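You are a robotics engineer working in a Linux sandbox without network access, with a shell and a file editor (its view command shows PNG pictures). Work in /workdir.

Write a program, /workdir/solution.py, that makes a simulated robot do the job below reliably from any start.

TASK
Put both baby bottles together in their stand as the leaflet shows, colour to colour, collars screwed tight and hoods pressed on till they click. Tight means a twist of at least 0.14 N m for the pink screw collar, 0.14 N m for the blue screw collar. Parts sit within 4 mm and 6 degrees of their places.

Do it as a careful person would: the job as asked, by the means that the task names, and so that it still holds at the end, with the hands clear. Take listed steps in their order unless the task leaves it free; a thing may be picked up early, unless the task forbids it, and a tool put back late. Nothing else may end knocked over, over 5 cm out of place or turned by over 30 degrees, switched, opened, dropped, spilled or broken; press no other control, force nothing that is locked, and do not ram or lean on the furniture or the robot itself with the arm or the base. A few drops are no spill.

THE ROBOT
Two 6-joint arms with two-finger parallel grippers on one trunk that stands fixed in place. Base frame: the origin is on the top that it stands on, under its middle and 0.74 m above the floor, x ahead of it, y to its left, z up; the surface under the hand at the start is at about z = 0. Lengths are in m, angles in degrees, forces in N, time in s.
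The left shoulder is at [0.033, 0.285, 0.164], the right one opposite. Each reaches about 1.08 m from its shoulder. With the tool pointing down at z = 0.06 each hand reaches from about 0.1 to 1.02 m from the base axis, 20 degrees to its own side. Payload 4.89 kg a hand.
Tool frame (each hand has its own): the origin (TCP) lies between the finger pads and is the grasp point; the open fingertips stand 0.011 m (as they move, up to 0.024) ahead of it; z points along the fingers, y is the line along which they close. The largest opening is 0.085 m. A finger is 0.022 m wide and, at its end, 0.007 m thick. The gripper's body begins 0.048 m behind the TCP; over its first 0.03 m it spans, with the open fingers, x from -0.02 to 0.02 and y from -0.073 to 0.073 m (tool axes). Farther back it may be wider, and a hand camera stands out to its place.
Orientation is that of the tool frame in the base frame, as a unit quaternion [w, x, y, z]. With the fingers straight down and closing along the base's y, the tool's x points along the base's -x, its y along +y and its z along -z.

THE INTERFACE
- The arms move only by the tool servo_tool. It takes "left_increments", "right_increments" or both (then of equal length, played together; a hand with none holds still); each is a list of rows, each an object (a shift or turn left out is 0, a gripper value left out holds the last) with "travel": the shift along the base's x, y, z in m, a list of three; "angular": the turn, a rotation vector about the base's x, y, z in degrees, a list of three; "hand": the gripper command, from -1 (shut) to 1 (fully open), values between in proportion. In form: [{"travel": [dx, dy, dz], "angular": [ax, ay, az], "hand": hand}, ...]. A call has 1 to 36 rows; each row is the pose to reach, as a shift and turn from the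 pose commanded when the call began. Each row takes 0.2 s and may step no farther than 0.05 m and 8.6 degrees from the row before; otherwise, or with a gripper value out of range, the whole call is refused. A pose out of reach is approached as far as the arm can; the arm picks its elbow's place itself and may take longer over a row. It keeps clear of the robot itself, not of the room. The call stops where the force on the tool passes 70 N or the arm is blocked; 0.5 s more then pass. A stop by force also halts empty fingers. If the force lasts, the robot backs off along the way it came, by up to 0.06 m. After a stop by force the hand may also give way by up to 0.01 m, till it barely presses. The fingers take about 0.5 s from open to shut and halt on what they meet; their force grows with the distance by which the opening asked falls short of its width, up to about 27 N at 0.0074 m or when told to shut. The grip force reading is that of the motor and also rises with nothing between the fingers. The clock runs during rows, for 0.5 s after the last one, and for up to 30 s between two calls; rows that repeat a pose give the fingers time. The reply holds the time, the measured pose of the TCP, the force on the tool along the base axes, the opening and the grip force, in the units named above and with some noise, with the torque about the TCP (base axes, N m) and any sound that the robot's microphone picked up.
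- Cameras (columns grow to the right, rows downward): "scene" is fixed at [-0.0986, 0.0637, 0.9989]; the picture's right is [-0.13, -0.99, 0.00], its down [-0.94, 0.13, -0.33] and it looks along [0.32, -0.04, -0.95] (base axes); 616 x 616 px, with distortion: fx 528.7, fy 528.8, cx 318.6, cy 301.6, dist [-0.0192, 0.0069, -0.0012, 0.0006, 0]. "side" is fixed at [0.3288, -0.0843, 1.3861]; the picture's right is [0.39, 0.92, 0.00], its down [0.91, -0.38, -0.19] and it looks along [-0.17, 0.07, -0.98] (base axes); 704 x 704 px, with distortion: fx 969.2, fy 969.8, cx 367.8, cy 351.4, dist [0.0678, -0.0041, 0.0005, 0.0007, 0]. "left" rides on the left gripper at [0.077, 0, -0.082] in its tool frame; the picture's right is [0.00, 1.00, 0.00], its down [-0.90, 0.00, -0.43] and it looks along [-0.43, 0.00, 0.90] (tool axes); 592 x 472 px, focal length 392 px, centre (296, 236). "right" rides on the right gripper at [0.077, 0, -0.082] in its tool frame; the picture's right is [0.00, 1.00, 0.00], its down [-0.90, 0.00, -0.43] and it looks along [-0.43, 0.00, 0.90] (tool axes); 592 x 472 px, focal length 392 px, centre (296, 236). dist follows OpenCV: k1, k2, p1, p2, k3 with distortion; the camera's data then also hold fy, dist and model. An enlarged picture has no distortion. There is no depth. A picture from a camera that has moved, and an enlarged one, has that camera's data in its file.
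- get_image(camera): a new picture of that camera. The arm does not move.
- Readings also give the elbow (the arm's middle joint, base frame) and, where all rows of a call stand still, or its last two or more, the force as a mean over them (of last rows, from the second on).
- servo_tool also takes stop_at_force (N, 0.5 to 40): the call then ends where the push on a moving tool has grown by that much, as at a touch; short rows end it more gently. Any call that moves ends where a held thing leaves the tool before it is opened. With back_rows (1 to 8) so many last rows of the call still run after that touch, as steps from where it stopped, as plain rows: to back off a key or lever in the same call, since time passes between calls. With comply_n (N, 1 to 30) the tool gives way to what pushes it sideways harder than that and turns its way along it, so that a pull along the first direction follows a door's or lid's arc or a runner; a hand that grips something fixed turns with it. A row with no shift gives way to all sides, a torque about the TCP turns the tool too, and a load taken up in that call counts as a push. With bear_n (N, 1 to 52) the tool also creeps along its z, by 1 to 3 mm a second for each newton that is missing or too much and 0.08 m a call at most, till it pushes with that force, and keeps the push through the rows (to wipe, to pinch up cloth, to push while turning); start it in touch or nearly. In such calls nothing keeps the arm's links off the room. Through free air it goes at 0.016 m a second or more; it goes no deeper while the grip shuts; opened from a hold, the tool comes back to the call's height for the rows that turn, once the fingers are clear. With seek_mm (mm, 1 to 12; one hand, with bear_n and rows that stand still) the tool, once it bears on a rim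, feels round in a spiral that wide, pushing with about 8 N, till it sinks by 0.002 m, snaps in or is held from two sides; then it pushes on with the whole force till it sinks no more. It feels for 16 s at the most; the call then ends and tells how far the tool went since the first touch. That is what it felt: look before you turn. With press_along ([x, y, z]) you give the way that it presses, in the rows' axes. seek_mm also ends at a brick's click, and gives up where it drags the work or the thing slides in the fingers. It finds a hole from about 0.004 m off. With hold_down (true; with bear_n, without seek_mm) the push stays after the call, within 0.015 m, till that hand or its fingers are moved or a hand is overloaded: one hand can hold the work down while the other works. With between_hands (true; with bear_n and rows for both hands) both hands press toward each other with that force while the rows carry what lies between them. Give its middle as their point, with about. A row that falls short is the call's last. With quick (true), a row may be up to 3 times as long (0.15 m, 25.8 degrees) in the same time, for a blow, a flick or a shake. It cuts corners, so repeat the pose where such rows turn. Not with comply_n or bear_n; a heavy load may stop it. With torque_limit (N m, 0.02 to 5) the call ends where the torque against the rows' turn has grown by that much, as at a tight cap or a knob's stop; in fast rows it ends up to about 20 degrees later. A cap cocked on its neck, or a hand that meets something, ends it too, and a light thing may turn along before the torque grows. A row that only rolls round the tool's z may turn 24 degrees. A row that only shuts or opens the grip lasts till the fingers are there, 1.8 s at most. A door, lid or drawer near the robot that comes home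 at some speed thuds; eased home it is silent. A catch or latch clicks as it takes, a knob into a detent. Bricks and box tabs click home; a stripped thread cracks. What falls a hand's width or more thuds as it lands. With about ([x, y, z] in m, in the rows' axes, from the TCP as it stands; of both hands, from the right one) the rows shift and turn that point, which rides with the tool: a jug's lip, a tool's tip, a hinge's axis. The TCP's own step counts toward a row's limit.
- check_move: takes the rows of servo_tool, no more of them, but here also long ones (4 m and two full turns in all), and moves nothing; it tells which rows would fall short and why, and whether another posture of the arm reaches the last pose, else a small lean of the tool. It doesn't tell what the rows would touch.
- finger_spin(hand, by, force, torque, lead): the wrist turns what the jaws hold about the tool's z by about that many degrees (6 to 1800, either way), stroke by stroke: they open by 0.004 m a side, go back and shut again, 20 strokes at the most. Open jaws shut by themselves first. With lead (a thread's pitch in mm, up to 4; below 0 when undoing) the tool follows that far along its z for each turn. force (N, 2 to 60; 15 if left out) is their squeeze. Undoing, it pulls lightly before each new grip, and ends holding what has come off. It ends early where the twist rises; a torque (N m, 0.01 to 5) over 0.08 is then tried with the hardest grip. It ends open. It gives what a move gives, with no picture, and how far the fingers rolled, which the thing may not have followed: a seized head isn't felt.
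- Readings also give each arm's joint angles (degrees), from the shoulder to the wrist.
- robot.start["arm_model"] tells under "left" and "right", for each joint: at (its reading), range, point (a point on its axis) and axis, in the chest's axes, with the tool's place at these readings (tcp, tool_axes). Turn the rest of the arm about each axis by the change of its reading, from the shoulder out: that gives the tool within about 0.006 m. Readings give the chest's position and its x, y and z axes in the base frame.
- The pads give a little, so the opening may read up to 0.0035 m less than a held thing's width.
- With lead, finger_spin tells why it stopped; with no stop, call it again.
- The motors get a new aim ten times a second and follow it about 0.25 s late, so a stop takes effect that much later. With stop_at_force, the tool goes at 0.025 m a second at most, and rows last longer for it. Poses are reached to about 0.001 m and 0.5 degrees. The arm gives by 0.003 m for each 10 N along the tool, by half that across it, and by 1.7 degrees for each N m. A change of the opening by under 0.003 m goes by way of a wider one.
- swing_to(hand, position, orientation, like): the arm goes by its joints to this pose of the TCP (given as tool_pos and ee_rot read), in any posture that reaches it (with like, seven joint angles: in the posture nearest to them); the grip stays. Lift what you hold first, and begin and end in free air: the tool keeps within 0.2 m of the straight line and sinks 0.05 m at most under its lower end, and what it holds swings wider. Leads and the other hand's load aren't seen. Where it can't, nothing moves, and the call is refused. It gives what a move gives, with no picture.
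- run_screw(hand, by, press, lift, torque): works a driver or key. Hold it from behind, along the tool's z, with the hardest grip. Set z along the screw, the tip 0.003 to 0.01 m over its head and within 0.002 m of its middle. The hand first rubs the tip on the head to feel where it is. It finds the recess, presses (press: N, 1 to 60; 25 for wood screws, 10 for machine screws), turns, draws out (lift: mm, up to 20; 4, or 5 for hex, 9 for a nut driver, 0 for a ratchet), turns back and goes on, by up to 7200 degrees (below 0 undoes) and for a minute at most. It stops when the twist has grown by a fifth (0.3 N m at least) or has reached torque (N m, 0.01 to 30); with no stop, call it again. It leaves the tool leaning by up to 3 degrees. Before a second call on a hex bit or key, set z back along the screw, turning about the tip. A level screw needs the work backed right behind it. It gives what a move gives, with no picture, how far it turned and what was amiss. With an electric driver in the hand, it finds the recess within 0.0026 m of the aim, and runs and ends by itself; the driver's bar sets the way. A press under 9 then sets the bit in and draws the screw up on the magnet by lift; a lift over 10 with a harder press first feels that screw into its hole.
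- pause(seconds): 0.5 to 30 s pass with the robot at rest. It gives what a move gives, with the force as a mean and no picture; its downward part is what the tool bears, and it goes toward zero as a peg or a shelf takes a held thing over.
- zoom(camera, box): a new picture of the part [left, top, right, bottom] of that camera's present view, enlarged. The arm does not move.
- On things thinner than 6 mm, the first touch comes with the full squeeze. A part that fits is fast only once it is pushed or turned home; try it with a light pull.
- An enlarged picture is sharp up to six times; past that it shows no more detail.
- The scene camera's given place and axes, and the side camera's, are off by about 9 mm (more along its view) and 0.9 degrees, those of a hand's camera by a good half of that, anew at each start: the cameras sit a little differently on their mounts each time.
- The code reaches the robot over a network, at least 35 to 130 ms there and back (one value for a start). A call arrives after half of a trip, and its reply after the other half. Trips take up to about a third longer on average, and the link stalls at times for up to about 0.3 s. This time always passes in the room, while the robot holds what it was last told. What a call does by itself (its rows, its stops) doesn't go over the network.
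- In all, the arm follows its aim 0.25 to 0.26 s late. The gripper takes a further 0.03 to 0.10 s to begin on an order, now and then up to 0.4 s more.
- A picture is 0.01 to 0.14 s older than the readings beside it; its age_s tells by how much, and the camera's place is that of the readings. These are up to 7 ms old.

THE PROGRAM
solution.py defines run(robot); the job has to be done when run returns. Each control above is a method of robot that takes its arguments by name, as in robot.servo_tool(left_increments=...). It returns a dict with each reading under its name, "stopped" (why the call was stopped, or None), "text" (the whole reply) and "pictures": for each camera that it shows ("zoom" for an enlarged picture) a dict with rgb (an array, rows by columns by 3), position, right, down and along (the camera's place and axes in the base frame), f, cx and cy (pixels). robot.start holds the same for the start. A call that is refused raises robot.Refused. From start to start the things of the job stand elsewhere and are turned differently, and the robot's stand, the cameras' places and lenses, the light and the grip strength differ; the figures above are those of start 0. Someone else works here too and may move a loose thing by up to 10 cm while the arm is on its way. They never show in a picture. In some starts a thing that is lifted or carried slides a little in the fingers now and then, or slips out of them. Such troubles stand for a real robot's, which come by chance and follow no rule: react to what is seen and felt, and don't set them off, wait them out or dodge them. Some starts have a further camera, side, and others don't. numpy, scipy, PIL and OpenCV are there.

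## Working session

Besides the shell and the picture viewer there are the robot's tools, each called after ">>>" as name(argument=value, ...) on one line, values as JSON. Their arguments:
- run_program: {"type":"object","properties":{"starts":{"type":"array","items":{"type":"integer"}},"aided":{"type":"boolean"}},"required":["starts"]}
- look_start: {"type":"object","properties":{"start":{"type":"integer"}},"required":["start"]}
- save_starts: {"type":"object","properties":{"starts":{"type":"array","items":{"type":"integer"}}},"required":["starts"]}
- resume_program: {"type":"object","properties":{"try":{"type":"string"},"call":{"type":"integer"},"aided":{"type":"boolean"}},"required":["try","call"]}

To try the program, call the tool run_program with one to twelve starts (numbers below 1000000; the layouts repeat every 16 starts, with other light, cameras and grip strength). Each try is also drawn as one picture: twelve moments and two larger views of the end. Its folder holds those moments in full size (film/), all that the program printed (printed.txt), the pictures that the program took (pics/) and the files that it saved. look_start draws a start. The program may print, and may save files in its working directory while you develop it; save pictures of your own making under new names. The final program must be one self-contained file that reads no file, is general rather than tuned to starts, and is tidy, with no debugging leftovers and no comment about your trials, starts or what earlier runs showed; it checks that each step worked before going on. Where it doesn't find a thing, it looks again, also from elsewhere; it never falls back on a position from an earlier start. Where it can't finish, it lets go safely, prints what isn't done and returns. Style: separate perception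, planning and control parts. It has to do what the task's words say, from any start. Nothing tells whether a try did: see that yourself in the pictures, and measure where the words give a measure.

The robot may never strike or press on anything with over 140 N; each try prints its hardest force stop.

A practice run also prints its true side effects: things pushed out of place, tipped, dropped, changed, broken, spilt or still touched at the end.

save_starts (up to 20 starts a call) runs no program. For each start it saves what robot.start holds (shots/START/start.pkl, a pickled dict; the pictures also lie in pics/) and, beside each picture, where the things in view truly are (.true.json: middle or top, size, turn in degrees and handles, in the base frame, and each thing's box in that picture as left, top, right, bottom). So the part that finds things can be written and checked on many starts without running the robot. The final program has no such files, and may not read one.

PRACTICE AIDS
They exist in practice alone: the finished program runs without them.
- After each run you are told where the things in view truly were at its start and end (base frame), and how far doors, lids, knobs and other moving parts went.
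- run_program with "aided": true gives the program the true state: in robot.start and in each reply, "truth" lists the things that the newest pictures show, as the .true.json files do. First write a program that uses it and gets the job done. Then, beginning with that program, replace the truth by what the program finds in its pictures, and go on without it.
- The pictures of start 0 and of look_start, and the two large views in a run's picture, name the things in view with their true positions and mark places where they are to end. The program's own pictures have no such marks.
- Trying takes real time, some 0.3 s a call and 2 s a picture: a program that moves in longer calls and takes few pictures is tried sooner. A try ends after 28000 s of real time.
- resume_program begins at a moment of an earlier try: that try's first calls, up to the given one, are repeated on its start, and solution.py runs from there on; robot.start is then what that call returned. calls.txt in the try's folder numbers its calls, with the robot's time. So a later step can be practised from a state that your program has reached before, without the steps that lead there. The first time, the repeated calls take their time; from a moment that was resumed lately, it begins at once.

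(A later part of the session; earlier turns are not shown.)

>>> run_program(starts=[16,17,18,19,20,21,22,23,24,25,26], aided=true)

```text
start 16: the program ran to its end; ended at 103 s after 78 calls; force stops 0; side effects: feed bottle pink is still touched; picture: runs/028_start16/film.png
truly, at the start (base frame, m): bottle stand middle [0.138, -0.039, 0.018], turned -92.0 degrees; pink baby bottle middle [0.231, -0.214, 0.061], turned -66.0 degrees; green vent tube middle [0.267, 0.249, 0.058], turned -98.0 degrees; bottle teat middle [0.009, 0.212, 0.024], turned -121.0 degrees; blue baby bottle middle [0.259, 0.091, 0.061], turned -78.0 degrees; green vent tube middle [0.256, 0.174, 0.058], turned -98.0 degrees; bottle teat middle [0.085, 0.199, 0.024], turned -88.0 degrees; pink screw collar middle [0.1, 0.121, 0.013], turned -85.0 degrees; pink bottle hood middle [0.113, -0.205, 0.026], turned -116.0 degrees; blue screw collar middle [0.006, -0.166, 0.013], turned -107.0 degrees; blue bottle hood middle [0.329, -0.222, 0.026], turned -83.0 degrees; leaflet middle [0.439, 0.058, 0.133], turned -84.0 degrees; draining rack middle [0.261, 0.212, 0.039], turned -98.0 degrees
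truly, at the end (base frame, m): bottle stand middle [0.138, -0.039, 0.018], turned -92.0 degrees; pink baby bottle middle [0.485, -0.423, 0.311], turned -100.0 degrees; green vent tube middle [0.267, 0.249, 0.058], turned -98.0 degrees; bottle teat middle [0.009, 0.212, 0.024], turned -121.0 degrees; blue baby bottle middle [0.259, 0.091, 0.061], turned -78.0 degrees; green vent tube middle [0.256, 0.174, 0.058], turned -98.0 degrees; bottle teat middle [0.085, 0.199, 0.024], turned -88.0 degrees; pink screw collar middle [0.1, 0.121, 0.013], turned -85.0 degrees; pink bottle hood middle [0.113, -0.205, 0.026], turned -116.0 degrees; blue screw collar middle [0.006, -0.166, 0.013], turned -107.0 degrees; blue bottle hood middle [0.329, -0.222, 0.026], turned -83.0 degrees; draining rack middle [0.261, 0.212, 0.039], turned -98.0 degrees; leaflet middle [0.439, 0.058, 0.133], turned -84.0 degrees
Stopped: no clear path for the right arm. Not done: bottle, and the steps after that.
The hands could not be cleared: no clear path for the right arm.

start 17: the program ran to its end; ended at 817 s after 367 calls; force stops 0; side effects: feed hood blue is still touched; picture: runs/028_start17/film.png
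truly, at the start (base frame, m): bottle stand middle [0.158, -0.066, 0.018], turned -119.0 degrees; pink baby bottle middle [0.238, -0.247, 0.061], turned -64.0 degrees; green vent tube middle [0.298, 0.287, 0.058], turned -78.0 degrees; bottle teat middle [0.079, 0.304, 0.024], turned -76.0 degrees; blue baby bottle middle [0.2, 0.15, 0.061], turned -61.0 degrees; green vent tube middle [0.313, 0.212, 0.058], turned -78.0 degrees; bottle teat middle [0.151, 0.278, 0.024], turned -66.0 degrees; pink screw collar middle [0.106, 0.176, 0.013], turned -78.0 degrees; pink bottle hood middle [0.041, -0.246, 0.026], turned -80.0 degrees; blue screw collar middle [0.006, -0.125, 0.013], turned -117.0 degrees; blue bottle hood middle [0.211, -0.372, 0.026], turned -114.0 degrees; leaflet middle [0.438, -0.068, 0.133], turned -79.0 degrees; draining rack middle [0.305, 0.249, 0.039], turned -78.0 degrees
truly, at the end (base frame, m): bottle stand middle [0.158, -0.066, 0.018], turned -119.0 degrees; pink baby bottle middle [0.238, -0.247, 0.061], turned -64.0 degrees; green vent tube middle [0.298, 0.287, 0.058], turned -78.0 degrees; bottle teat middle [0.079, 0.304, 0.024], turned -76.0 degrees; blue baby bottle middle [0.129, -0.117, 0.071], turned 43.0 degrees; green vent tube middle [0.237, 0.118, 0.014], turned -96.0 degrees; bottle teat middle [0.151, 0.278, 0.024], turned -66.0 degrees; pink screw collar middle [0.106, 0.176, 0.013], turned -78.0 degrees; pink bottle hood middle [0.041, -0.246, 0.026], turned -80.0 degrees; blue screw collar middle [0.006, -0.125, 0.013], turned -117.0 degrees; blue bottle hood middle [0.467, -0.425, 0.33], turned -81.0 degrees; draining rack middle [0.305, 0.25, 0.039], turned -78.0 degrees; leaflet middle [0.438, -0.068, 0.133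], turned -79.0 degrees
Stopped: no way to set the blue hood down. Not done: hood, and the steps after that.
The hands could not be cleared: no way to set the blue hood down.

start 18: the program ran to its end; ended at 301 s after 79 calls; force stops 0; side effects: feed bottle pink is still touched; picture: runs/028_start18/film.png
truly, at the start (base frame, m): bottle stand middle [0.157, -0.064, 0.018], turned -82.0 degrees; pink baby bottle middle [0.28, -0.186, 0.061], turned -111.0 degrees; green vent tube middle [0.304, 0.304, 0.058], turned -87.0 degrees; bottle teat middle [0.061, 0.227, 0.024], turned -127.0 degrees; blue baby bottle middle [0.219, 0.139, 0.061], turned -102.0 degrees; green vent tube middle [0.308, 0.228, 0.058], turned -87.0 degrees; bottle teat middle [0.208, 0.26, 0.024], turned -120.0 degrees; pink screw collar middle [0.035, 0.146, 0.013], turned -80.0 degrees; pink bottle hood middle [0.143, -0.233, 0.026], turned -96.0 degrees; blue screw collar middle [0.031, -0.165, 0.013], turned -122.0 degrees; blue bottle hood middle [0.172, -0.317, 0.026], turned -59.0 degrees; leaflet middle [0.453, -0.047, 0.133], turned -92.0 degrees; draining rack middle [0.306, 0.266, 0.039], turned -87.0 degrees
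truly, at the end (base frame, m): bottle stand middle [0.157, -0.064, 0.018], turned -82.0 degrees; pink baby bottle middle [0.444, 0.424, 0.313], turned -2.0 degrees; green vent tube middle [0.304, 0.304, 0.058], turned -87.0 degrees; bottle teat middle [0.061, 0.227, 0.024], turned -127.0 degrees; blue baby bottle middle [0.219, 0.139, 0.061], turned -102.0 degrees; green vent tube middle [0.308, 0.228, 0.058], turned -87.0 degrees; bottle teat middle [0.208, 0.26, 0.024], turned -120.0 degrees; pink screw collar middle [0.035, 0.146, 0.013], turned -80.0 degrees; pink bottle hood middle [0.143, -0.233, 0.026], turned -96.0 degrees; blue screw collar middle [0.031, -0.165, 0.013], turned -122.0 degrees; blue bottle hood middle [0.172, -0.317, 0.026], turned -59.0 degrees; draining rack middle [0.306, 0.266, 0.039], turned -87.0 degrees
Stopped: no clear path for the left arm. Not done: bottle, and the steps after that.
The hands could not be cleared: no clear path for the left arm.

start 19: the program ran to its end; ended at 847 s after 388 calls; force stops 0; side effects: feed hood blue is still touched; picture: runs/028_start19/film.png
truly, at the start (base frame, m): bottle stand middle [0.19, -0.054, 0.018], turned -104.0 degrees; pink baby bottle middle [0.29, -0.265, 0.061], turned -93.0 degrees; green vent tube middle [0.231, 0.318, 0.058], turned -78.0 degrees; bottle teat middle [0.006, 0.288, 0.024], turned -111.0 degrees; blue baby bottle middle [0.138, 0.156, 0.061], turned -95.0 degrees; green vent tube middle [0.247, 0.243, 0.058], turned -78.0 degrees; bottle teat middle [0.11, 0.253, 0.024], turned -63.0 degrees; pink screw collar middle [0.003, 0.107, 0.013], turned -77.0 degrees; pink bottle hood middle [0.156, -0.228, 0.026], turned -120.0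 degrees; blue screw collar middle [0.022, -0.104, 0.013], turned -57.0 degrees; blue bottle hood middle [0.22, -0.394, 0.026], turned -123.0 degrees; leaflet middle [0.469, -0.161, 0.133], turned -99.0 degrees; draining rack middle [0.239, 0.281, 0.039], turned -78.0 degrees
truly, at the end (base frame, m): bottle stand middle [0.19, -0.054, 0.018], turned -104.0 degrees; pink baby bottle middle [0.29, -0.265, 0.061], turned -93.0 degrees; green vent tube middle [0.31, 0.365, 0.015], turned -134.0 degrees; bottle teat middle [0.006, 0.288, 0.024], turned -111.0 degrees; blue baby bottle middle [0.176, -0.11, 0.071], turned 107.0 degrees; green vent tube middle [0.247, 0.243, 0.058], turned -78.0 degrees; bottle teat middle [0.11, 0.253, 0.024], turned -63.0 degrees; pink screw collar middle [0.003, 0.107, 0.013], turned -77.0 degrees; pink bottle hood middle [0.156, -0.228, 0.026], turned -120.0 degrees; blue screw collar middle [0.022, -0.104, 0.013], turned -57.0 degrees; blue bottle hood middle [0.467, -0.425, 0.326], turned -89.0 degrees; leaflet middle [0.469, -0.161, 0.133], turned -99.0 degrees; draining rack middle [0.239, 0.281, 0.039], turned -78.0 degrees
Stopped: no way to set the blue hood down. Not done: hood, and the steps after that.
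The hands could not be cleared: no way to set the blue hood down.

start 20: the program ran to its end; ended at 1615 s after 552 calls; force stops 0; side effects: none; picture: runs/028_start20/film.png
truly, at the start (base frame, m): bottle stand middle [0.165, -0.005, 0.018], turned -103.0 degrees; pink baby bottle middle [0.174, -0.209, 0.061], turned -52.0 degrees; green vent tube middle [0.244, 0.323, 0.058], turned -66.0 degrees; bottle teat middle [0.034, 0.301, 0.024], turned -123.0 degrees; blue baby bottle middle [0.149, 0.177, 0.061], turned -99.0 degrees; green vent tube middle [0.275, 0.254, 0.058], turned -66.0 degrees; bottle teat middle [0.15, 0.309, 0.024], turned -108.0 degrees; pink screw collar middle [0.031, 0.158, 0.013], turned -97.0 degrees; pink bottle hood middle [0.172, -0.332, 0.026], turned -72.0 degrees; blue screw collar middle [0.061, -0.259, 0.013], turned -116.0 degrees; blue bottle hood middle [0.296, -0.31, 0.026], turned -93.0 degrees; leaflet middle [0.474, -0.153, 0.133], turned -84.0 degrees; draining rack middle [0.26, 0.288, 0.039], turned -66.0 degrees
truly, at the end (base frame, m): bottle stand middle [0.165, -0.005, 0.018], turned -103.0 degrees; pink baby bottle middle [0.174, -0.209, 0.061], turned -52.0 degrees; green vent tube middle [0.121, 0.183, 0.015], turned -30.0 degrees; bottle teat middle [0.362, 0.414, 0.024], turned -90.0 degrees; blue baby bottle middle [0.151, -0.062, 0.071], turned 137.0 degrees; green vent tube middle [0.275, 0.254, 0.058], turned -66.0 degrees; bottle teat middle [0.15, 0.309, 0.024], turned -108.0 degrees; pink screw collar middle [0.031, 0.158, 0.013], turned -97.0 degrees; pink bottle hood middle [0.195, -0.278, 0.027], turned -130.0 degrees; blue screw collar middle [0.234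, -0.421, 0.013], turned 176.0 degrees; blue bottle hood middle [0.296, -0.31, 0.026], turned -93.0 degrees; leaflet middle [0.474, -0.153, 0.133], turned -84.0 degrees; draining rack middle [0.26, 0.288, 0.039], turned -66.0 degrees

start 21: the program ran to its end; ended at 1948 s after 706 calls; force stops 0; side effects: none; picture: runs/028_start21/film.png
truly, at the start (base frame, m): bottle stand middle [0.191, -0.016, 0.018], turned -87.0 degrees; pink baby bottle middle [0.218, -0.186, 0.061], turned -82.0 degrees; green vent tube middle [0.267, 0.253, 0.058], turned -96.0 degrees; bottle teat middle [0.123, 0.244, 0.024], turned -95.0 degrees; blue baby bottle middle [0.075, 0.128, 0.061], turned -66.0 degrees; green vent tube middle [0.259, 0.178, 0.058], turned -96.0 degrees; bottle teat middle [0.17, 0.319, 0.024], turned -92.0 degrees; pink screw collar middle [-0.013, 0.191, 0.013], turned -82.0 degrees; pink bottle hood middle [0.085, -0.222, 0.026], turned -62.0 degrees; blue screw collar middle [0.064, -0.127, 0.013], turned -99.0 degrees; blue bottle hood middle [0.253, -0.289, 0.026], turned -70.0 degrees; leaflet middle [0.446, 0.034, 0.133], turned -92.0 degrees; draining rack middle [0.263, 0.215, 0.039], turned -96.0 degrees
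truly, at the end (base frame, m): bottle stand middle [0.191, -0.016, 0.018], turned -87.0 degrees; pink baby bottle middle [0.218, -0.186, 0.061], turned -82.0 degrees; green vent tube middle [0.267, 0.253, 0.058], turned -96.0 degrees; bottle teat middle [0.123, 0.244, 0.024], turned -95.0 degrees; blue baby bottle middle [0.075, 0.128, 0.061], turned -66.0 degrees; green vent tube middle [0.259, 0.178, 0.058], turned -96.0 degrees; bottle teat middle [0.165, 0.326, 0.012], turned -166.0 degrees; pink screw collar middle [-0.013, 0.191, 0.013], turned -82.0 degrees; pink bottle hood middle [0.085, -0.222, 0.026], turned -62.0 degrees; blue screw collar middle [0.258, -0.317, 0.013], turned 31.0 degrees; blue bottle hood middle [0.151, -0.499, 0.026], turned 169.0 degrees; draining rack middle [0.263, 0.215, 0.039], turned -96.0 degrees

start 22: the program ran to its end; ended at 853 s after 386 calls; force stops 0; side effects: feed hood pink is still touched; picture: runs/028_start22/film.png
truly, at the start (base frame, m): bottle stand middle [0.178, -0.058, 0.018], turned -99.0 degrees; pink baby bottle middle [0.353, -0.211, 0.061], turned -103.0 degrees; green vent tube middle [0.303, 0.207, 0.058], turned -78.0 degrees; bottle teat middle [-0.005, 0.266, 0.024], turned -61.0 degrees; blue baby bottle middle [0.186, 0.184, 0.061], turned -129.0 degrees; green vent tube middle [0.318, 0.132, 0.058], turned -78.0 degrees; bottle teat middle [0.21, 0.276, 0.024], turned -105.0 degrees; pink screw collar middle [0.055, 0.099, 0.013], turned -111.0 degrees; pink bottle hood middle [0.098, -0.257, 0.026], turned -107.0 degrees; blue screw collar middle [0.031, -0.098, 0.013], turned -101.0 degrees; blue bottle hood middle [0.248, -0.281, 0.026], turned -63.0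 degrees; leaflet middle [0.478, 0.085, 0.133], turned -90.0 degrees; draining rack middle [0.311, 0.17, 0.039], turned -78.0 degrees
truly, at the end (base frame, m): bottle stand middle [0.178, -0.058, 0.018], turned -99.0 degrees; pink baby bottle middle [0.188, -0.001, 0.071], turned -40.0 degrees; green vent tube middle [0.276, 0.384, 0.014], turned -37.0 degrees; bottle teat middle [-0.005, 0.266, 0.024], turned -61.0 degrees; blue baby bottle middle [0.186, 0.184, 0.061], turned -129.0 degrees; green vent tube middle [0.318, 0.132, 0.058], turned -78.0 degrees; bottle teat middle [0.21, 0.276, 0.024], turned -105.0 degrees; pink screw collar middle [0.055, 0.099, 0.013], turned -111.0 degrees; pink bottle hood middle [0.461, -0.425, 0.33], turned 99.0 degrees; blue screw collar middle [0.031, -0.098, 0.013], turned -101.0 degrees; blue bottle hood middle [0.248, -0.281, 0.026], turned -63.0 degrees; leaflet middle [0.478, 0.085, 0.133], turned -90.0 degrees; draining rack middle [0.311, 0.17, 0.039], turned -78.0 degrees
Stopped: no way to set the pink hood down. Not done: hood, and the steps after that.
The hands could not be cleared: no way to set the pink hood down.

start 23: the program ran to its end; ended at 249 s after 150 calls; force stops 0; side effects: feed bottle pink is still touched; picture: runs/028_start23/film.png
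truly, at the start (base frame, m): bottle stand middle [0.153, -0.065, 0.018], turned -64.0 degrees; pink baby bottle middle [0.212, -0.239, 0.061], turned -118.0 degrees; green vent tube middle [0.228, 0.338, 0.058], turned -79.0 degrees; bottle teat middle [-0.008, 0.267, 0.024], turned -89.0 degrees; blue baby bottle middle [0.235, 0.142, 0.061], turned -68.0 degrees; green vent tube middle [0.243, 0.263, 0.058], turned -79.0 degrees; bottle teat middle [0.074, 0.208, 0.024], turned -68.0 degrees; pink screw collar middle [-0.007, 0.177, 0.013], turned -115.0 degrees; pink bottle hood middle [0.07, -0.242, 0.026], turned -110.0 degrees; blue screw collar middle [-0.006, -0.132, 0.013], turned -103.0 degrees; blue bottle hood middle [0.229, -0.366, 0.026], turned -112.0 degrees; leaflet middle [0.405, -0.076, 0.133], turned -90.0 degrees; draining rack middle [0.235, 0.3, 0.039], turned -79.0 degrees
truly, at the end (base frame, m): bottle stand middle [0.153, -0.065, 0.018], turned -64.0 degrees; pink baby bottle middle [0.48, 0.424, 0.309], turned 112.0 degrees; green vent tube middle [0.228, 0.338, 0.058], turned -79.0 degrees; bottle teat middle [-0.008, 0.267, 0.024], turned -89.0 degrees; blue baby bottle middle [0.235, 0.142, 0.061], turned -68.0 degrees; green vent tube middle [0.243, 0.263, 0.058], turned -79.0 degrees; bottle teat middle [0.074, 0.208, 0.024], turned -68.0 degrees; pink screw collar middle [-0.007, 0.177, 0.013], turned -115.0 degrees; pink bottle hood middle [0.064, -0.242, 0.026], turned -108.0 degrees; blue screw collar middle [-0.006, -0.132, 0.013], turned -103.0 degrees; blue bottle hood middle [0.229, -0.366, 0.026], turned -112.0 degrees; draining rack middle [0.235, 0.3, 0.039], turned -79.0 degrees; leaflet middle [0.405, -0.076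, 0.133], turned -90.0 degrees
Stopped: no clear path for the left arm. Not done: bottle, and the steps after that.
The hands could not be cleared: no clear path for the left arm.

start 24: the program ran to its end; ended at 936 s after 420 calls; force stops 0; side effects: feed teat blue is still touched; picture: runs/028_start24/film.png
truly, at the start (base frame, m): bottle stand middle [0.201, -0.061, 0.018], turned -90.0 degrees; pink baby bottle middle [0.266, -0.248, 0.061], turned -95.0 degrees; green vent tube middle [0.276, 0.181, 0.058], turned -70.0 degrees; bottle teat middle [-0.016, 0.268, 0.024], turned -66.0 degrees; blue baby bottle middle [0.098, 0.079, 0.061], turned -111.0 degrees; green vent tube middle [0.302, 0.109, 0.058], turned -70.0 degrees; bottle teat middle [0.164, 0.302, 0.024], turned -76.0 degrees; pink screw collar middle [0.118, 0.17, 0.013], turned -95.0 degrees; pink bottle hood middle [0.156, -0.316, 0.026], turned -89.0 degrees; blue screw collar middle [0.019, -0.262, 0.013], turned -84.0 degrees; blue bottle hood middle [0.387, -0.249, 0.026], turned -90.0 degrees; leaflet middle [0.482, 0.054, 0.133], turned -84.0 degrees; draining rack middle [0.289, 0.145, 0.039], turned -70.0 degrees
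truly, at the end (base frame, m): bottle stand middle [0.201, -0.061, 0.018], turned -90.0 degrees; pink baby bottle middle [0.202, -0.002, 0.071], turned -158.0 degrees; green vent tube middle [0.312, 0.335, 0.014], turned 129.0 degrees; bottle teat middle [-0.016, 0.268, 0.024], turned -66.0 degrees; blue baby bottle middle [0.098, 0.079, 0.061], turned -111.0 degrees; green vent tube middle [0.302, 0.109, 0.058], turned -70.0 degrees; bottle teat middle [0.477, -0.424, 0.303], turned -66.0 degrees; pink screw collar middle [0.118, 0.17, 0.013], turned -95.0 degrees; pink bottle hood middle [0.204, -0.276, 0.026], turned -45.0 degrees; blue screw collar middle [0.019, -0.262, 0.013], turned -84.0 degrees; blue bottle hood middle [0.387, -0.249, 0.026], turned -90.0 degrees; draining rack middle [0.289, 0.145, 0.039], turned -70.0 degrees; leaflet middle [0.482, 0.054, 0.133], turned -84.0 degrees
Stopped: no clear path for the right arm. Not done: teat, and the steps after that.
The hands could not be cleared: no clear path for the right arm.

start 25: the program ran to its end; ended at 606 s after 245 calls; force stops 0; side effects: feed hood pink is still touched; picture: runs/028_start25/film.png
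truly, at the start (base frame, m): bottle stand middle [0.121, 0.024, 0.018], turned -91.0 degrees; pink baby bottle middle [0.268, -0.138, 0.061], turned -66.0 degrees; green vent tube middle [0.239, 0.263, 0.058], turned -76.0 degrees; bottle teat middle [0.045, 0.2, 0.024], turned -80.0 degrees; blue baby bottle middle [0.141, 0.196, 0.061], turned -57.0 degrees; green vent tube middle [0.258, 0.19, 0.058], turned -76.0 degrees; bottle teat middle [0.027, 0.27, 0.024], turned -103.0 degrees; pink screw collar middle [-0.054, 0.103, 0.013], turned -121.0 degrees; pink bottle hood middle [0.176, -0.193, 0.026], turned -79.0 degrees; blue screw collar middle [-0.025, -0.128, 0.013], turned -70.0 degrees; blue bottle hood middle [0.34, -0.279, 0.026], turned -74.0 degrees; leaflet middle [0.448, 0.052, 0.133], turned -88.0 degrees; draining rack middle [0.249, 0.227, 0.039], turned -76.0 degrees
truly, at the end (base frame, m): bottle stand middle [0.121, 0.024, 0.018], turned -91.0 degrees; pink baby bottle middle [0.122, 0.082, 0.071], turned -42.0 degrees; green vent tube middle [0.239, 0.263, 0.058], turned -76.0 degrees; bottle teat middle [0.045, 0.2, 0.024], turned -80.0 degrees; blue baby bottle middle [0.141, 0.196, 0.061], turned -57.0 degrees; green vent tube middle [0.122, 0.082, 0.106], turned -144.0 degrees; bottle teat middle [0.027, 0.27, 0.024], turned -103.0 degrees; pink screw collar middle [-0.054, 0.103, 0.013], turned -121.0 degrees; pink bottle hood middle [0.46, -0.424, 0.328], turned -99.0 degrees; blue screw collar middle [-0.025, -0.128, 0.013], turned -70.0 degrees; blue bottle hood middle [0.34, -0.279, 0.026], turned -74.0 degrees; draining rack middle [0.249, 0.227, 0.039], turned -76.0 degrees
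Stopped: no way to set the pink hood down. Not done: hood, and the steps after that.
The hands could not be cleared: no way to set the pink hood down.

start 26: the program ran to its end; ended at 1178 s after 503 calls; force stops 0; side effects: none; picture: runs/028_start26/film.png
truly, at the start (base frame, m): bottle stand middle [0.141, -0.061, 0.018], turned -108.0 degrees; pink baby bottle middle [0.337, -0.155, 0.061], turned -91.0 degrees; green vent tube middle [0.306, 0.274, 0.058], turned -110.0 degrees; bottle teat middle [0.017, 0.224, 0.024], turned -69.0 degrees; blue baby bottle middle [0.279, 0.06, 0.061], turned -54.0 degrees; green vent tube middle [0.28, 0.203, 0.058], turned -110.0 degrees; bottle teat middle [0.149, 0.214, 0.024], turned -116.0 degrees; pink screw collar middle [0.158, 0.116, 0.013], turned -124.0 degrees; pink bottle hood middle [0.158, -0.237, 0.026], turned -77.0 degrees; blue screw collar middle [0.004, -0.248, 0.013], turned -103.0 degrees; blue bottle hood middle [0.247, -0.396, 0.026], turned -84.0 degrees; leaflet middle [0.491, -0.032, 0.133], turned -91.0 degrees; draining rack middle [0.293, 0.239, 0.039], turned -110.0 degrees
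truly, at the end (base frame, m): bottle stand middle [0.141, -0.061, 0.018], turned -108.0 degrees; pink baby bottle middle [0.158, -0.006, 0.071], turned 164.0 degrees; green vent tube middle [0.306, 0.274, 0.058], turned -110.0 degrees; bottle teat middle [0.017, 0.224, 0.024], turned -69.0 degrees; blue baby bottle middle [0.279, 0.06, 0.061], turned -54.0 degrees; green vent tube middle [0.569, 0.409, 0.015], turned -79.0 degrees; bottle teat middle [0.138, 0.253, 0.024], turned 137.0 degrees; pink screw collar middle [0.163, 0.134, 0.013], turned 118.0 degrees; pink bottle hood middle [0.239, -0.26, 0.026], turned 29.0 degrees; blue screw collar middle [0.004, -0.248, 0.013], turned -103.0 degrees; blue bottle hood middle [0.247, -0.396, 0.026], turned -84.0 degrees; draining rack middle [0.293, 0.239, 0.039], turned -110.0 degrees
```

```bash
cd /workdir; ls; wc -l src/*.py; ls runs | tail -30
```

```text
__pycache__
an_chk.py
arms.py
arms2.py
build.sh
cal.py
core.py
cov.py
cov2.py
cs.py
dev.sh
feas.py
feas2.py
feas3.py
feas4.py
feas5.py
feas6.py
geo.py
last.sh
mkcore.sh
mont.py
off.py
pics
pl.py
prof.py
pv.py
runs
shots
sol_v24.py
solution.py
src
src_v24
start0
sub.py
t1.py
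tfall.py
th.py
tmar.py
truth.py
ts.py
ts2.py
tst.py
tw.py
view
xb.sh
    11 src/a_head.py
   135 src/b2_parts.py
   119 src/b_kin.py
   264 src/c1_fit.py
   335 src/c2_find.py
    34 src/c_aided.py
   434 src/d_plan.py
   120 src/e_ctl.py
   411 src/f_job.py
    26 src/x1.py
    48 src/x10.py
     3 src/x11.py
    17 src/x12.py
    15 src/x13.py
    38 src/x14.py
    16 src/x2.py
    24 src/x3.py
    13 src/x4.py
    24 src/x5.py
    14 src/x6.py
    21 src/x7.py
    16 src/x8.py
    12 src/x9.py
    80 src/x_aid.py
    88 src/z_dev.py
  2318 total
023_start60
023_start61
023_start62
023_start63
024_start64
024_start65
024_start66
024_start67
024_start68
024_start69
024_start70
024_start71
024_start72
024_start73
024_start74
025_start65
025_start69
026_start69
027_start65
028_start16
028_start17
028_start18
028_start19
028_start20
028_start21
028_start22
028_start23
028_start24
028_start25
028_start26
```

```bash
cd /workdir; cat src/a_head.py src/b_kin.py src/b2_parts.py
```

```text
"""Assemble two baby bottles in their stand: bottle, vent tube, teat, screw collar, hood."""
import itertools
from dataclasses import dataclass, field, replace
from functools import partial

import cv2
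import numpy as np
from scipy import ndimage
from scipy.optimize import least_squares, linear_sum_assignment
from scipy.spatial.transform import Rotation

# ======================================================================================
# Geometry of the robot
# ======================================================================================
UP = np.array([0.0, 0.0, 1.0])
TOOL_DOWN = np.diag([-1.0, 1.0, -1.0])
SIDES = ("left", "right")
MIRROR = {"left": np.array([1.0, 1.0, 1.0]), "right": np.array([1.0, -1.0, 1.0])}
SHOULDER = np.array([0.06, 0.42, 0.164])
UPPER_ARM, FOREARM, WRIST_ASIDE, WRIST_AHEAD, WRIST_TO_TCP = 0.425, 0.392, 0.134, 0.1, 0.242
JOINT_LOW = np.radians([-165, -90, 8, -60, 15, -170])
JOINT_HIGH = np.radians([165, 107, 160, 268, 165, 170])
MAX_OPENING = 0.085


def other(side):
    return SIDES[1 - SIDES.index(side)]


def turn(axis, angle):
    """Rotation matrices about one base axis (0, 1 or 2); angle in radians, of any shape."""
    angle = np.asarray(angle, float)
    i, j = (axis + 1) % 3, (axis + 2) % 3
    m = np.zeros(angle.shape + (3, 3))
    m[..., axis, axis] = 1
    m[..., i, i] = m[..., j, j] = np.cos(angle)
    m[..., j, i] = np.sin(angle)
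    m[..., i, j] = -np.sin(angle)
    return m


def tool_rotation(yaw, lean=0.0):
    """Tool pointing down, turned by yaw; a positive lean tips the wrist away from its camera."""
    return turn(2, yaw) @ turn(1, lean) @ TOOL_DOWN


def rotation_vector(matrix):
    return Rotation.from_matrix(matrix).as_rotvec()


def forward(side, q):
    """Places of an arm's joints and its tool pose for joint angles q (..., 6)."""
    q = np.asarray(q, float)
    pan = turn(2, -q[..., 0])
    ahead, aside = pan[..., :, 0], pan[..., :, 1]

    def link(angle):
        return np.sin(angle)[..., None] * ahead + np.cos(angle)[..., None] * UP

    pitch = q[..., 1] + q[..., 2] - q[..., 3]
    rot = pan @ turn(1, pitch) @ turn(0, q[..., 4] - np.pi / 2) @ turn(2, q[..., 5]) @ TOOL_DOWN
    elbow = SHOULDER + UPPER_ARM * link(q[..., 1])
    wrist = elbow + FOREARM * link(q[..., 1] + q[..., 2])
    bend = wrist - WRIST_ASIDE * aside
    hand = bend + WRIST_AHEAD * link(pitch + np.pi / 2)
    m = MIRROR[side]
    places = dict(shoulder=SHOULDER + 0 * aside, aside=aside, elbow=elbow, wrist=wrist, bend=bend,
                  hand=hand, tcp=hand + WRIST_TO_TCP * rot[..., :, 2])
    places = {name: value * m for name, value in places.items()}
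    places["rot"] = rot * np.outer(m, m)
    return places


def inverse(side, position, rot):
    """Joint angles (elbow up, wrist unflipped) for tool poses; NaN where out of reach."""
    m = MIRROR[side]
    rot = rot * np.outer(m, m)
    hand = position * m - WRIST_TO_TCP * rot[..., :, 2] - SHOULDER
    with np.errstate(invalid="ignore"):
        radius = np.hypot(hand[..., 0], hand[..., 1])
        pan = -np.arctan2(hand[..., 1], hand[..., 0]) - np.arcsin(WRIST_ASIDE / radius)
        local = turn(2, pan) @ rot @ TOOL_DOWN
        pitch = np.arctan2(local[..., 0, 2], local[..., 2, 2])
        roll = -np.arcsin(np.clip(local[..., 1, 2], -1, 1))
        spin = np.arctan2(local[..., 1, 0], local[..., 1, 1])
        out = np.sqrt(radius ** 2 - WRIST_ASIDE ** 2) - WRIST_AHEAD * np.cos(pitch)
        high = hand[..., 2] + WRIST_AHEAD * np.sin(pitch)
        elbow = np.arccos((out ** 2 + high ** 2 - UPPER_ARM ** 2 - FOREARM ** 2) / (2 * UPPER_ARM * FOREARM))
        lift = np.arctan2(out, high) - np.arctan2(FOREARM * np.sin(elbow), UPPER_ARM + FOREARM * np.cos(elbow))
        q = np.stack([pan, lift, elbow, lift + elbow - pitch, roll + np.pi / 2, spin], -1)
        within = np.all((q >= JOINT_LOW) & (q <= JOINT_HIGH), -1)
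    return np.where(within[..., None], q, np.nan)


def arm_capsules(places):
    """The arm as capsules (start, end, radius); the first four are its base and upper arm."""
    s, a, e, w, b, h = (places[k] for k in ("shoulder", "aside", "elbow", "wrist", "bend", "hand"))
    z = places["rot"][..., :, 2]
    return [(s - 0.17 * UP, s, 0.066),
            (s, s - 0.158 * a, 0.063),
            (s - 0.138 * a, e - 0.138 * a, 0.054),
            (e - 0.158 * a, e - 0.015 * a, 0.062),
            (e - 0.007 * a, w - 0.007 * a, 0.043),
            (w + 0.015 * a, b, 0.044),
            (b - 0.25 * (h - b), h, 0.044),
            (h - 0.025 * z, h + 0.14 * z, 0.041)]


def finger_reach(opening):
    """How far the fingertips stand ahead of the TCP at this opening."""
    return 0.024 - 0.013 * (opening / MAX_OPENING) ** 2.5


def gripper_spheres(opening):
    """Rows of x, y, z, radius in the tool frame that cover fingers, linkage and camera."""
    half, tip = opening / 2, finger_reach(opening)
    knuckle = 0.045 + 0.2 * opening
    spheres = [(0.0, 0.0, -0.075, 0.033), (0.06, 0.0, -0.105, 0.012), (0.089, 0.0, -0.098, 0.021),
               (-0.042, 0.0, -0.085, 0.019), (-0.042, 0.0, -0.11, 0.019)]
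    for sy, sx in itertools.product((-1, 1), repeat=2):
        spheres += [(0.006 * sx, sy * (half + 0.004), tip - 0.005, 0.0055),
                    (0.005 * sx, sy * (half + 0.006), tip - 0.017, 0.008),
                    (0.005 * sx, sy * (half + 0.007), tip - 0.031, 0.009),
                    (0.007 * sx, sy * (half + 0.02), tip - 0.047, 0.012),
                    (0.007 * sx, sy * (half + 0.02 + knuckle) / 2, tip - 0.066, 0.014),
                    (0.007 * sx, sy * knuckle, -0.07, 0.014),
                    (0.007 * sx, sy * 0.03, -0.07, 0.016)]
    return np.array(spheres)


# ======================================================================================
# The things of the job
# ======================================================================================
@dataclass(frozen=True)
class Shape:
    """A body of revolution; heights count from its foot."""
    bulk: tuple            # cylinders (radius, bottom, top) that contain it
    width: float           # what the fingers read when they hold it
    floor: float           # the fingers stay above this height
    bite: float            # how far from the fingertips its axis crosses the pads
    rests: float           # height of its foot where it waits
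    seat: float            # height of its foot once it is put on
    engage: float          # how far it slides down over what is beneath it
    slant: float = 0       # the tilt, in degrees, at which it may be let go to settle on its foot
    lean: float = 60       # the greatest angle, in degrees, between its axis and the fingers
    play: float = 0.022    # how much wider than it the fingers open
    lower: tuple = ()      # lower floors that will do at need

    @property
    def height(self):
        return self.bulk[-1][2]

    @property
    def radius(self):
        return max(radius for radius, _, _ in self.bulk)


SHAPES = {
    "bottle": Shape(((0.029, 0.0, 0.106), (0.0235, 0.106, 0.122)), 0.058, 0.068, 0.016, 0.0, 0.010, 0.026),
    "vent": Shape(((0.004, 0.0, 0.062), (0.022, 0.062, 0.070), (0.009, 0.070, 0.084)),
                  0.0166, 0.0715, 0.006, 0.016, 0.064, 0.068),
    "teat": Shape(((0.022, 0.0, 0.003), (0.018, 0.003, 0.024), (0.008, 0.024, 0.047)),
                  0.0128, 0.029, 0.006, 0.0, 0.134, 0.016),
    "collar": Shape(((0.028, 0.0, 0.026),), 0.056, 0.003, 0.010, 0.0, 0.127, 0.054),
    "hood": Shape(((0.0275, 0.0, 0.051),), 0.055, 0.004, 0.012, 0.0, 0.140, 0.041),
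}
# For picking up what has fallen over. A lying teat's nipple is too low for the fingers: they take its flange.
FALLEN_SHAPES = {kind: replace(SHAPES[kind], play=0.014, **changes) for kind, changes in (
    ("bottle", dict(lean=130, lower=(0.043, 0.018))),
    ("vent", dict(lean=90)),
    ("teat", dict(lean=130, slant=35, width=0.044, floor=-0.006, bite=0.008)),
    ("collar", dict(lean=130, slant=35, floor=0.001)),
    ("hood", dict(lean=130, slant=20, floor=0.01)))}
ORDER = ("bottle", "vent", "teat", "collar", "hood")
COLOURS = ("pink", "blue")
OWN_COLOUR = {"vent": "green", "teat": "yellow"}
STAND_HALF = np.array([0.108, 0.05, 0.018])
STAND_TOP, WELL_SPACING = 0.036, 0.116
RACK_HALF, RACK_TOP, RACK_SPACING = np.array([0.066, 0.036, 0.039]), 0.078, 0.076
LEAFLET_WIDTH, LEAFLET_DEPTH, LEAFLET_HEIGHT = 0.42, 0.146, 0.265


@dataclass(eq=False)
class Part:
    kind: str
    colour: str
    foot: np.ndarray
    axis: np.ndarray = field(default_factory=UP.copy)
    well: str = None
    fallen: bool = False

    @property
    def shape(self):
        return (FALLEN_SHAPES if self.fallen else SHAPES)[self.kind]

    @property
    def middle(self):
        return self.foot + self.shape.height / 2 * self.axis

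    @property
    def name(self):
        return f"{self.colour} {self.kind}"

    @property
    def in_rack(self):
        return self.kind == "vent" and not (self.well or self.fallen) and abs(self.foot[2] - self.shape.rests) < 0.002

    def solids(self):
        return [cylinder(self.foot + bottom * self.axis, radius, top - bottom, self.axis)
                for radius, bottom, top in self.shape.bulk]


@dataclass
class World:
    """Where things were last seen. Rack and leaflet are given as (x, y, yaw)."""
    wells: dict = field(default_factory=dict)
    parts: list = field(default_factory=list)
    rack: np.ndarray = None
    leaflet: np.ndarray = None

    def stack(self, colour):
        return sorted((part for part in self.parts if part.well == colour), key=lambda part: ORDER.index(part.kind))

    def has(self, kind, colour):
        return any(part.kind == kind for part in self.stack(colour))

    def loose(self, kind, colour):
        """The parts of this kind that could still go on the bottle of this colour."""
        return [part for part in self.parts
                if part.well is None and (part.kind, part.colour) == (kind, OWN_COLOUR.get(kind, colour))]

    def seat(self, kind, colour):
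        """A part of this kind as it sits on the bottle of this colour."""
        return Part(kind, OWN_COLOUR.get(kind, colour), self.wells[colour] + SHAPES[kind].seat * UP, well=colour)

    def sits(self, part):
        return np.linalg.norm(part.foot - self.seat(part.kind, part.well).foot) < 0.005

    def move_stand(self, wells):
        for part in self.parts:
            if part.well:
                part.foot = part.foot + wells[part.well] - self.wells[part.well]
        self.wells = wells

    def move_rack(self, vents):
        """Place the rack by the vent tubes that hang in it."""
        if len(vents) == 2:
            first, second = (vent.foot[:2] for vent in vents)
            self.rack = np.array([*(first + second) / 2, np.arctan2(*(second - first)[::-1])])
        elif vents and self.rack is not None:
            holes = self.rack[:2] + np.outer((-0.5, 0.5), RACK_SPACING * turn(2, self.rack[2])[:2, 0])
            self.rack[:2] += min(vents[0].foot[:2] - holes, key=np.linalg.norm)

    def solids(self, without=()):
        solids = [solid for part in self.parts if part not in without for solid in part.solids()]
        if self.wells:
            x, y, yaw = stand_pose(self.wells)
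            solids.append(box(np.array([x, y, STAND_HALF[2]]), STAND_HALF, turn(2, yaw)))
        if self.rack is not None:
            solids.append(box(np.array([*self.rack[:2], RACK_HALF[2] - 0.007]), RACK_HALF, turn(2, self.rack[2])))
        if self.leaflet is not None:
            solids.append(leaflet_solid(self.leaflet))
        return solids
```

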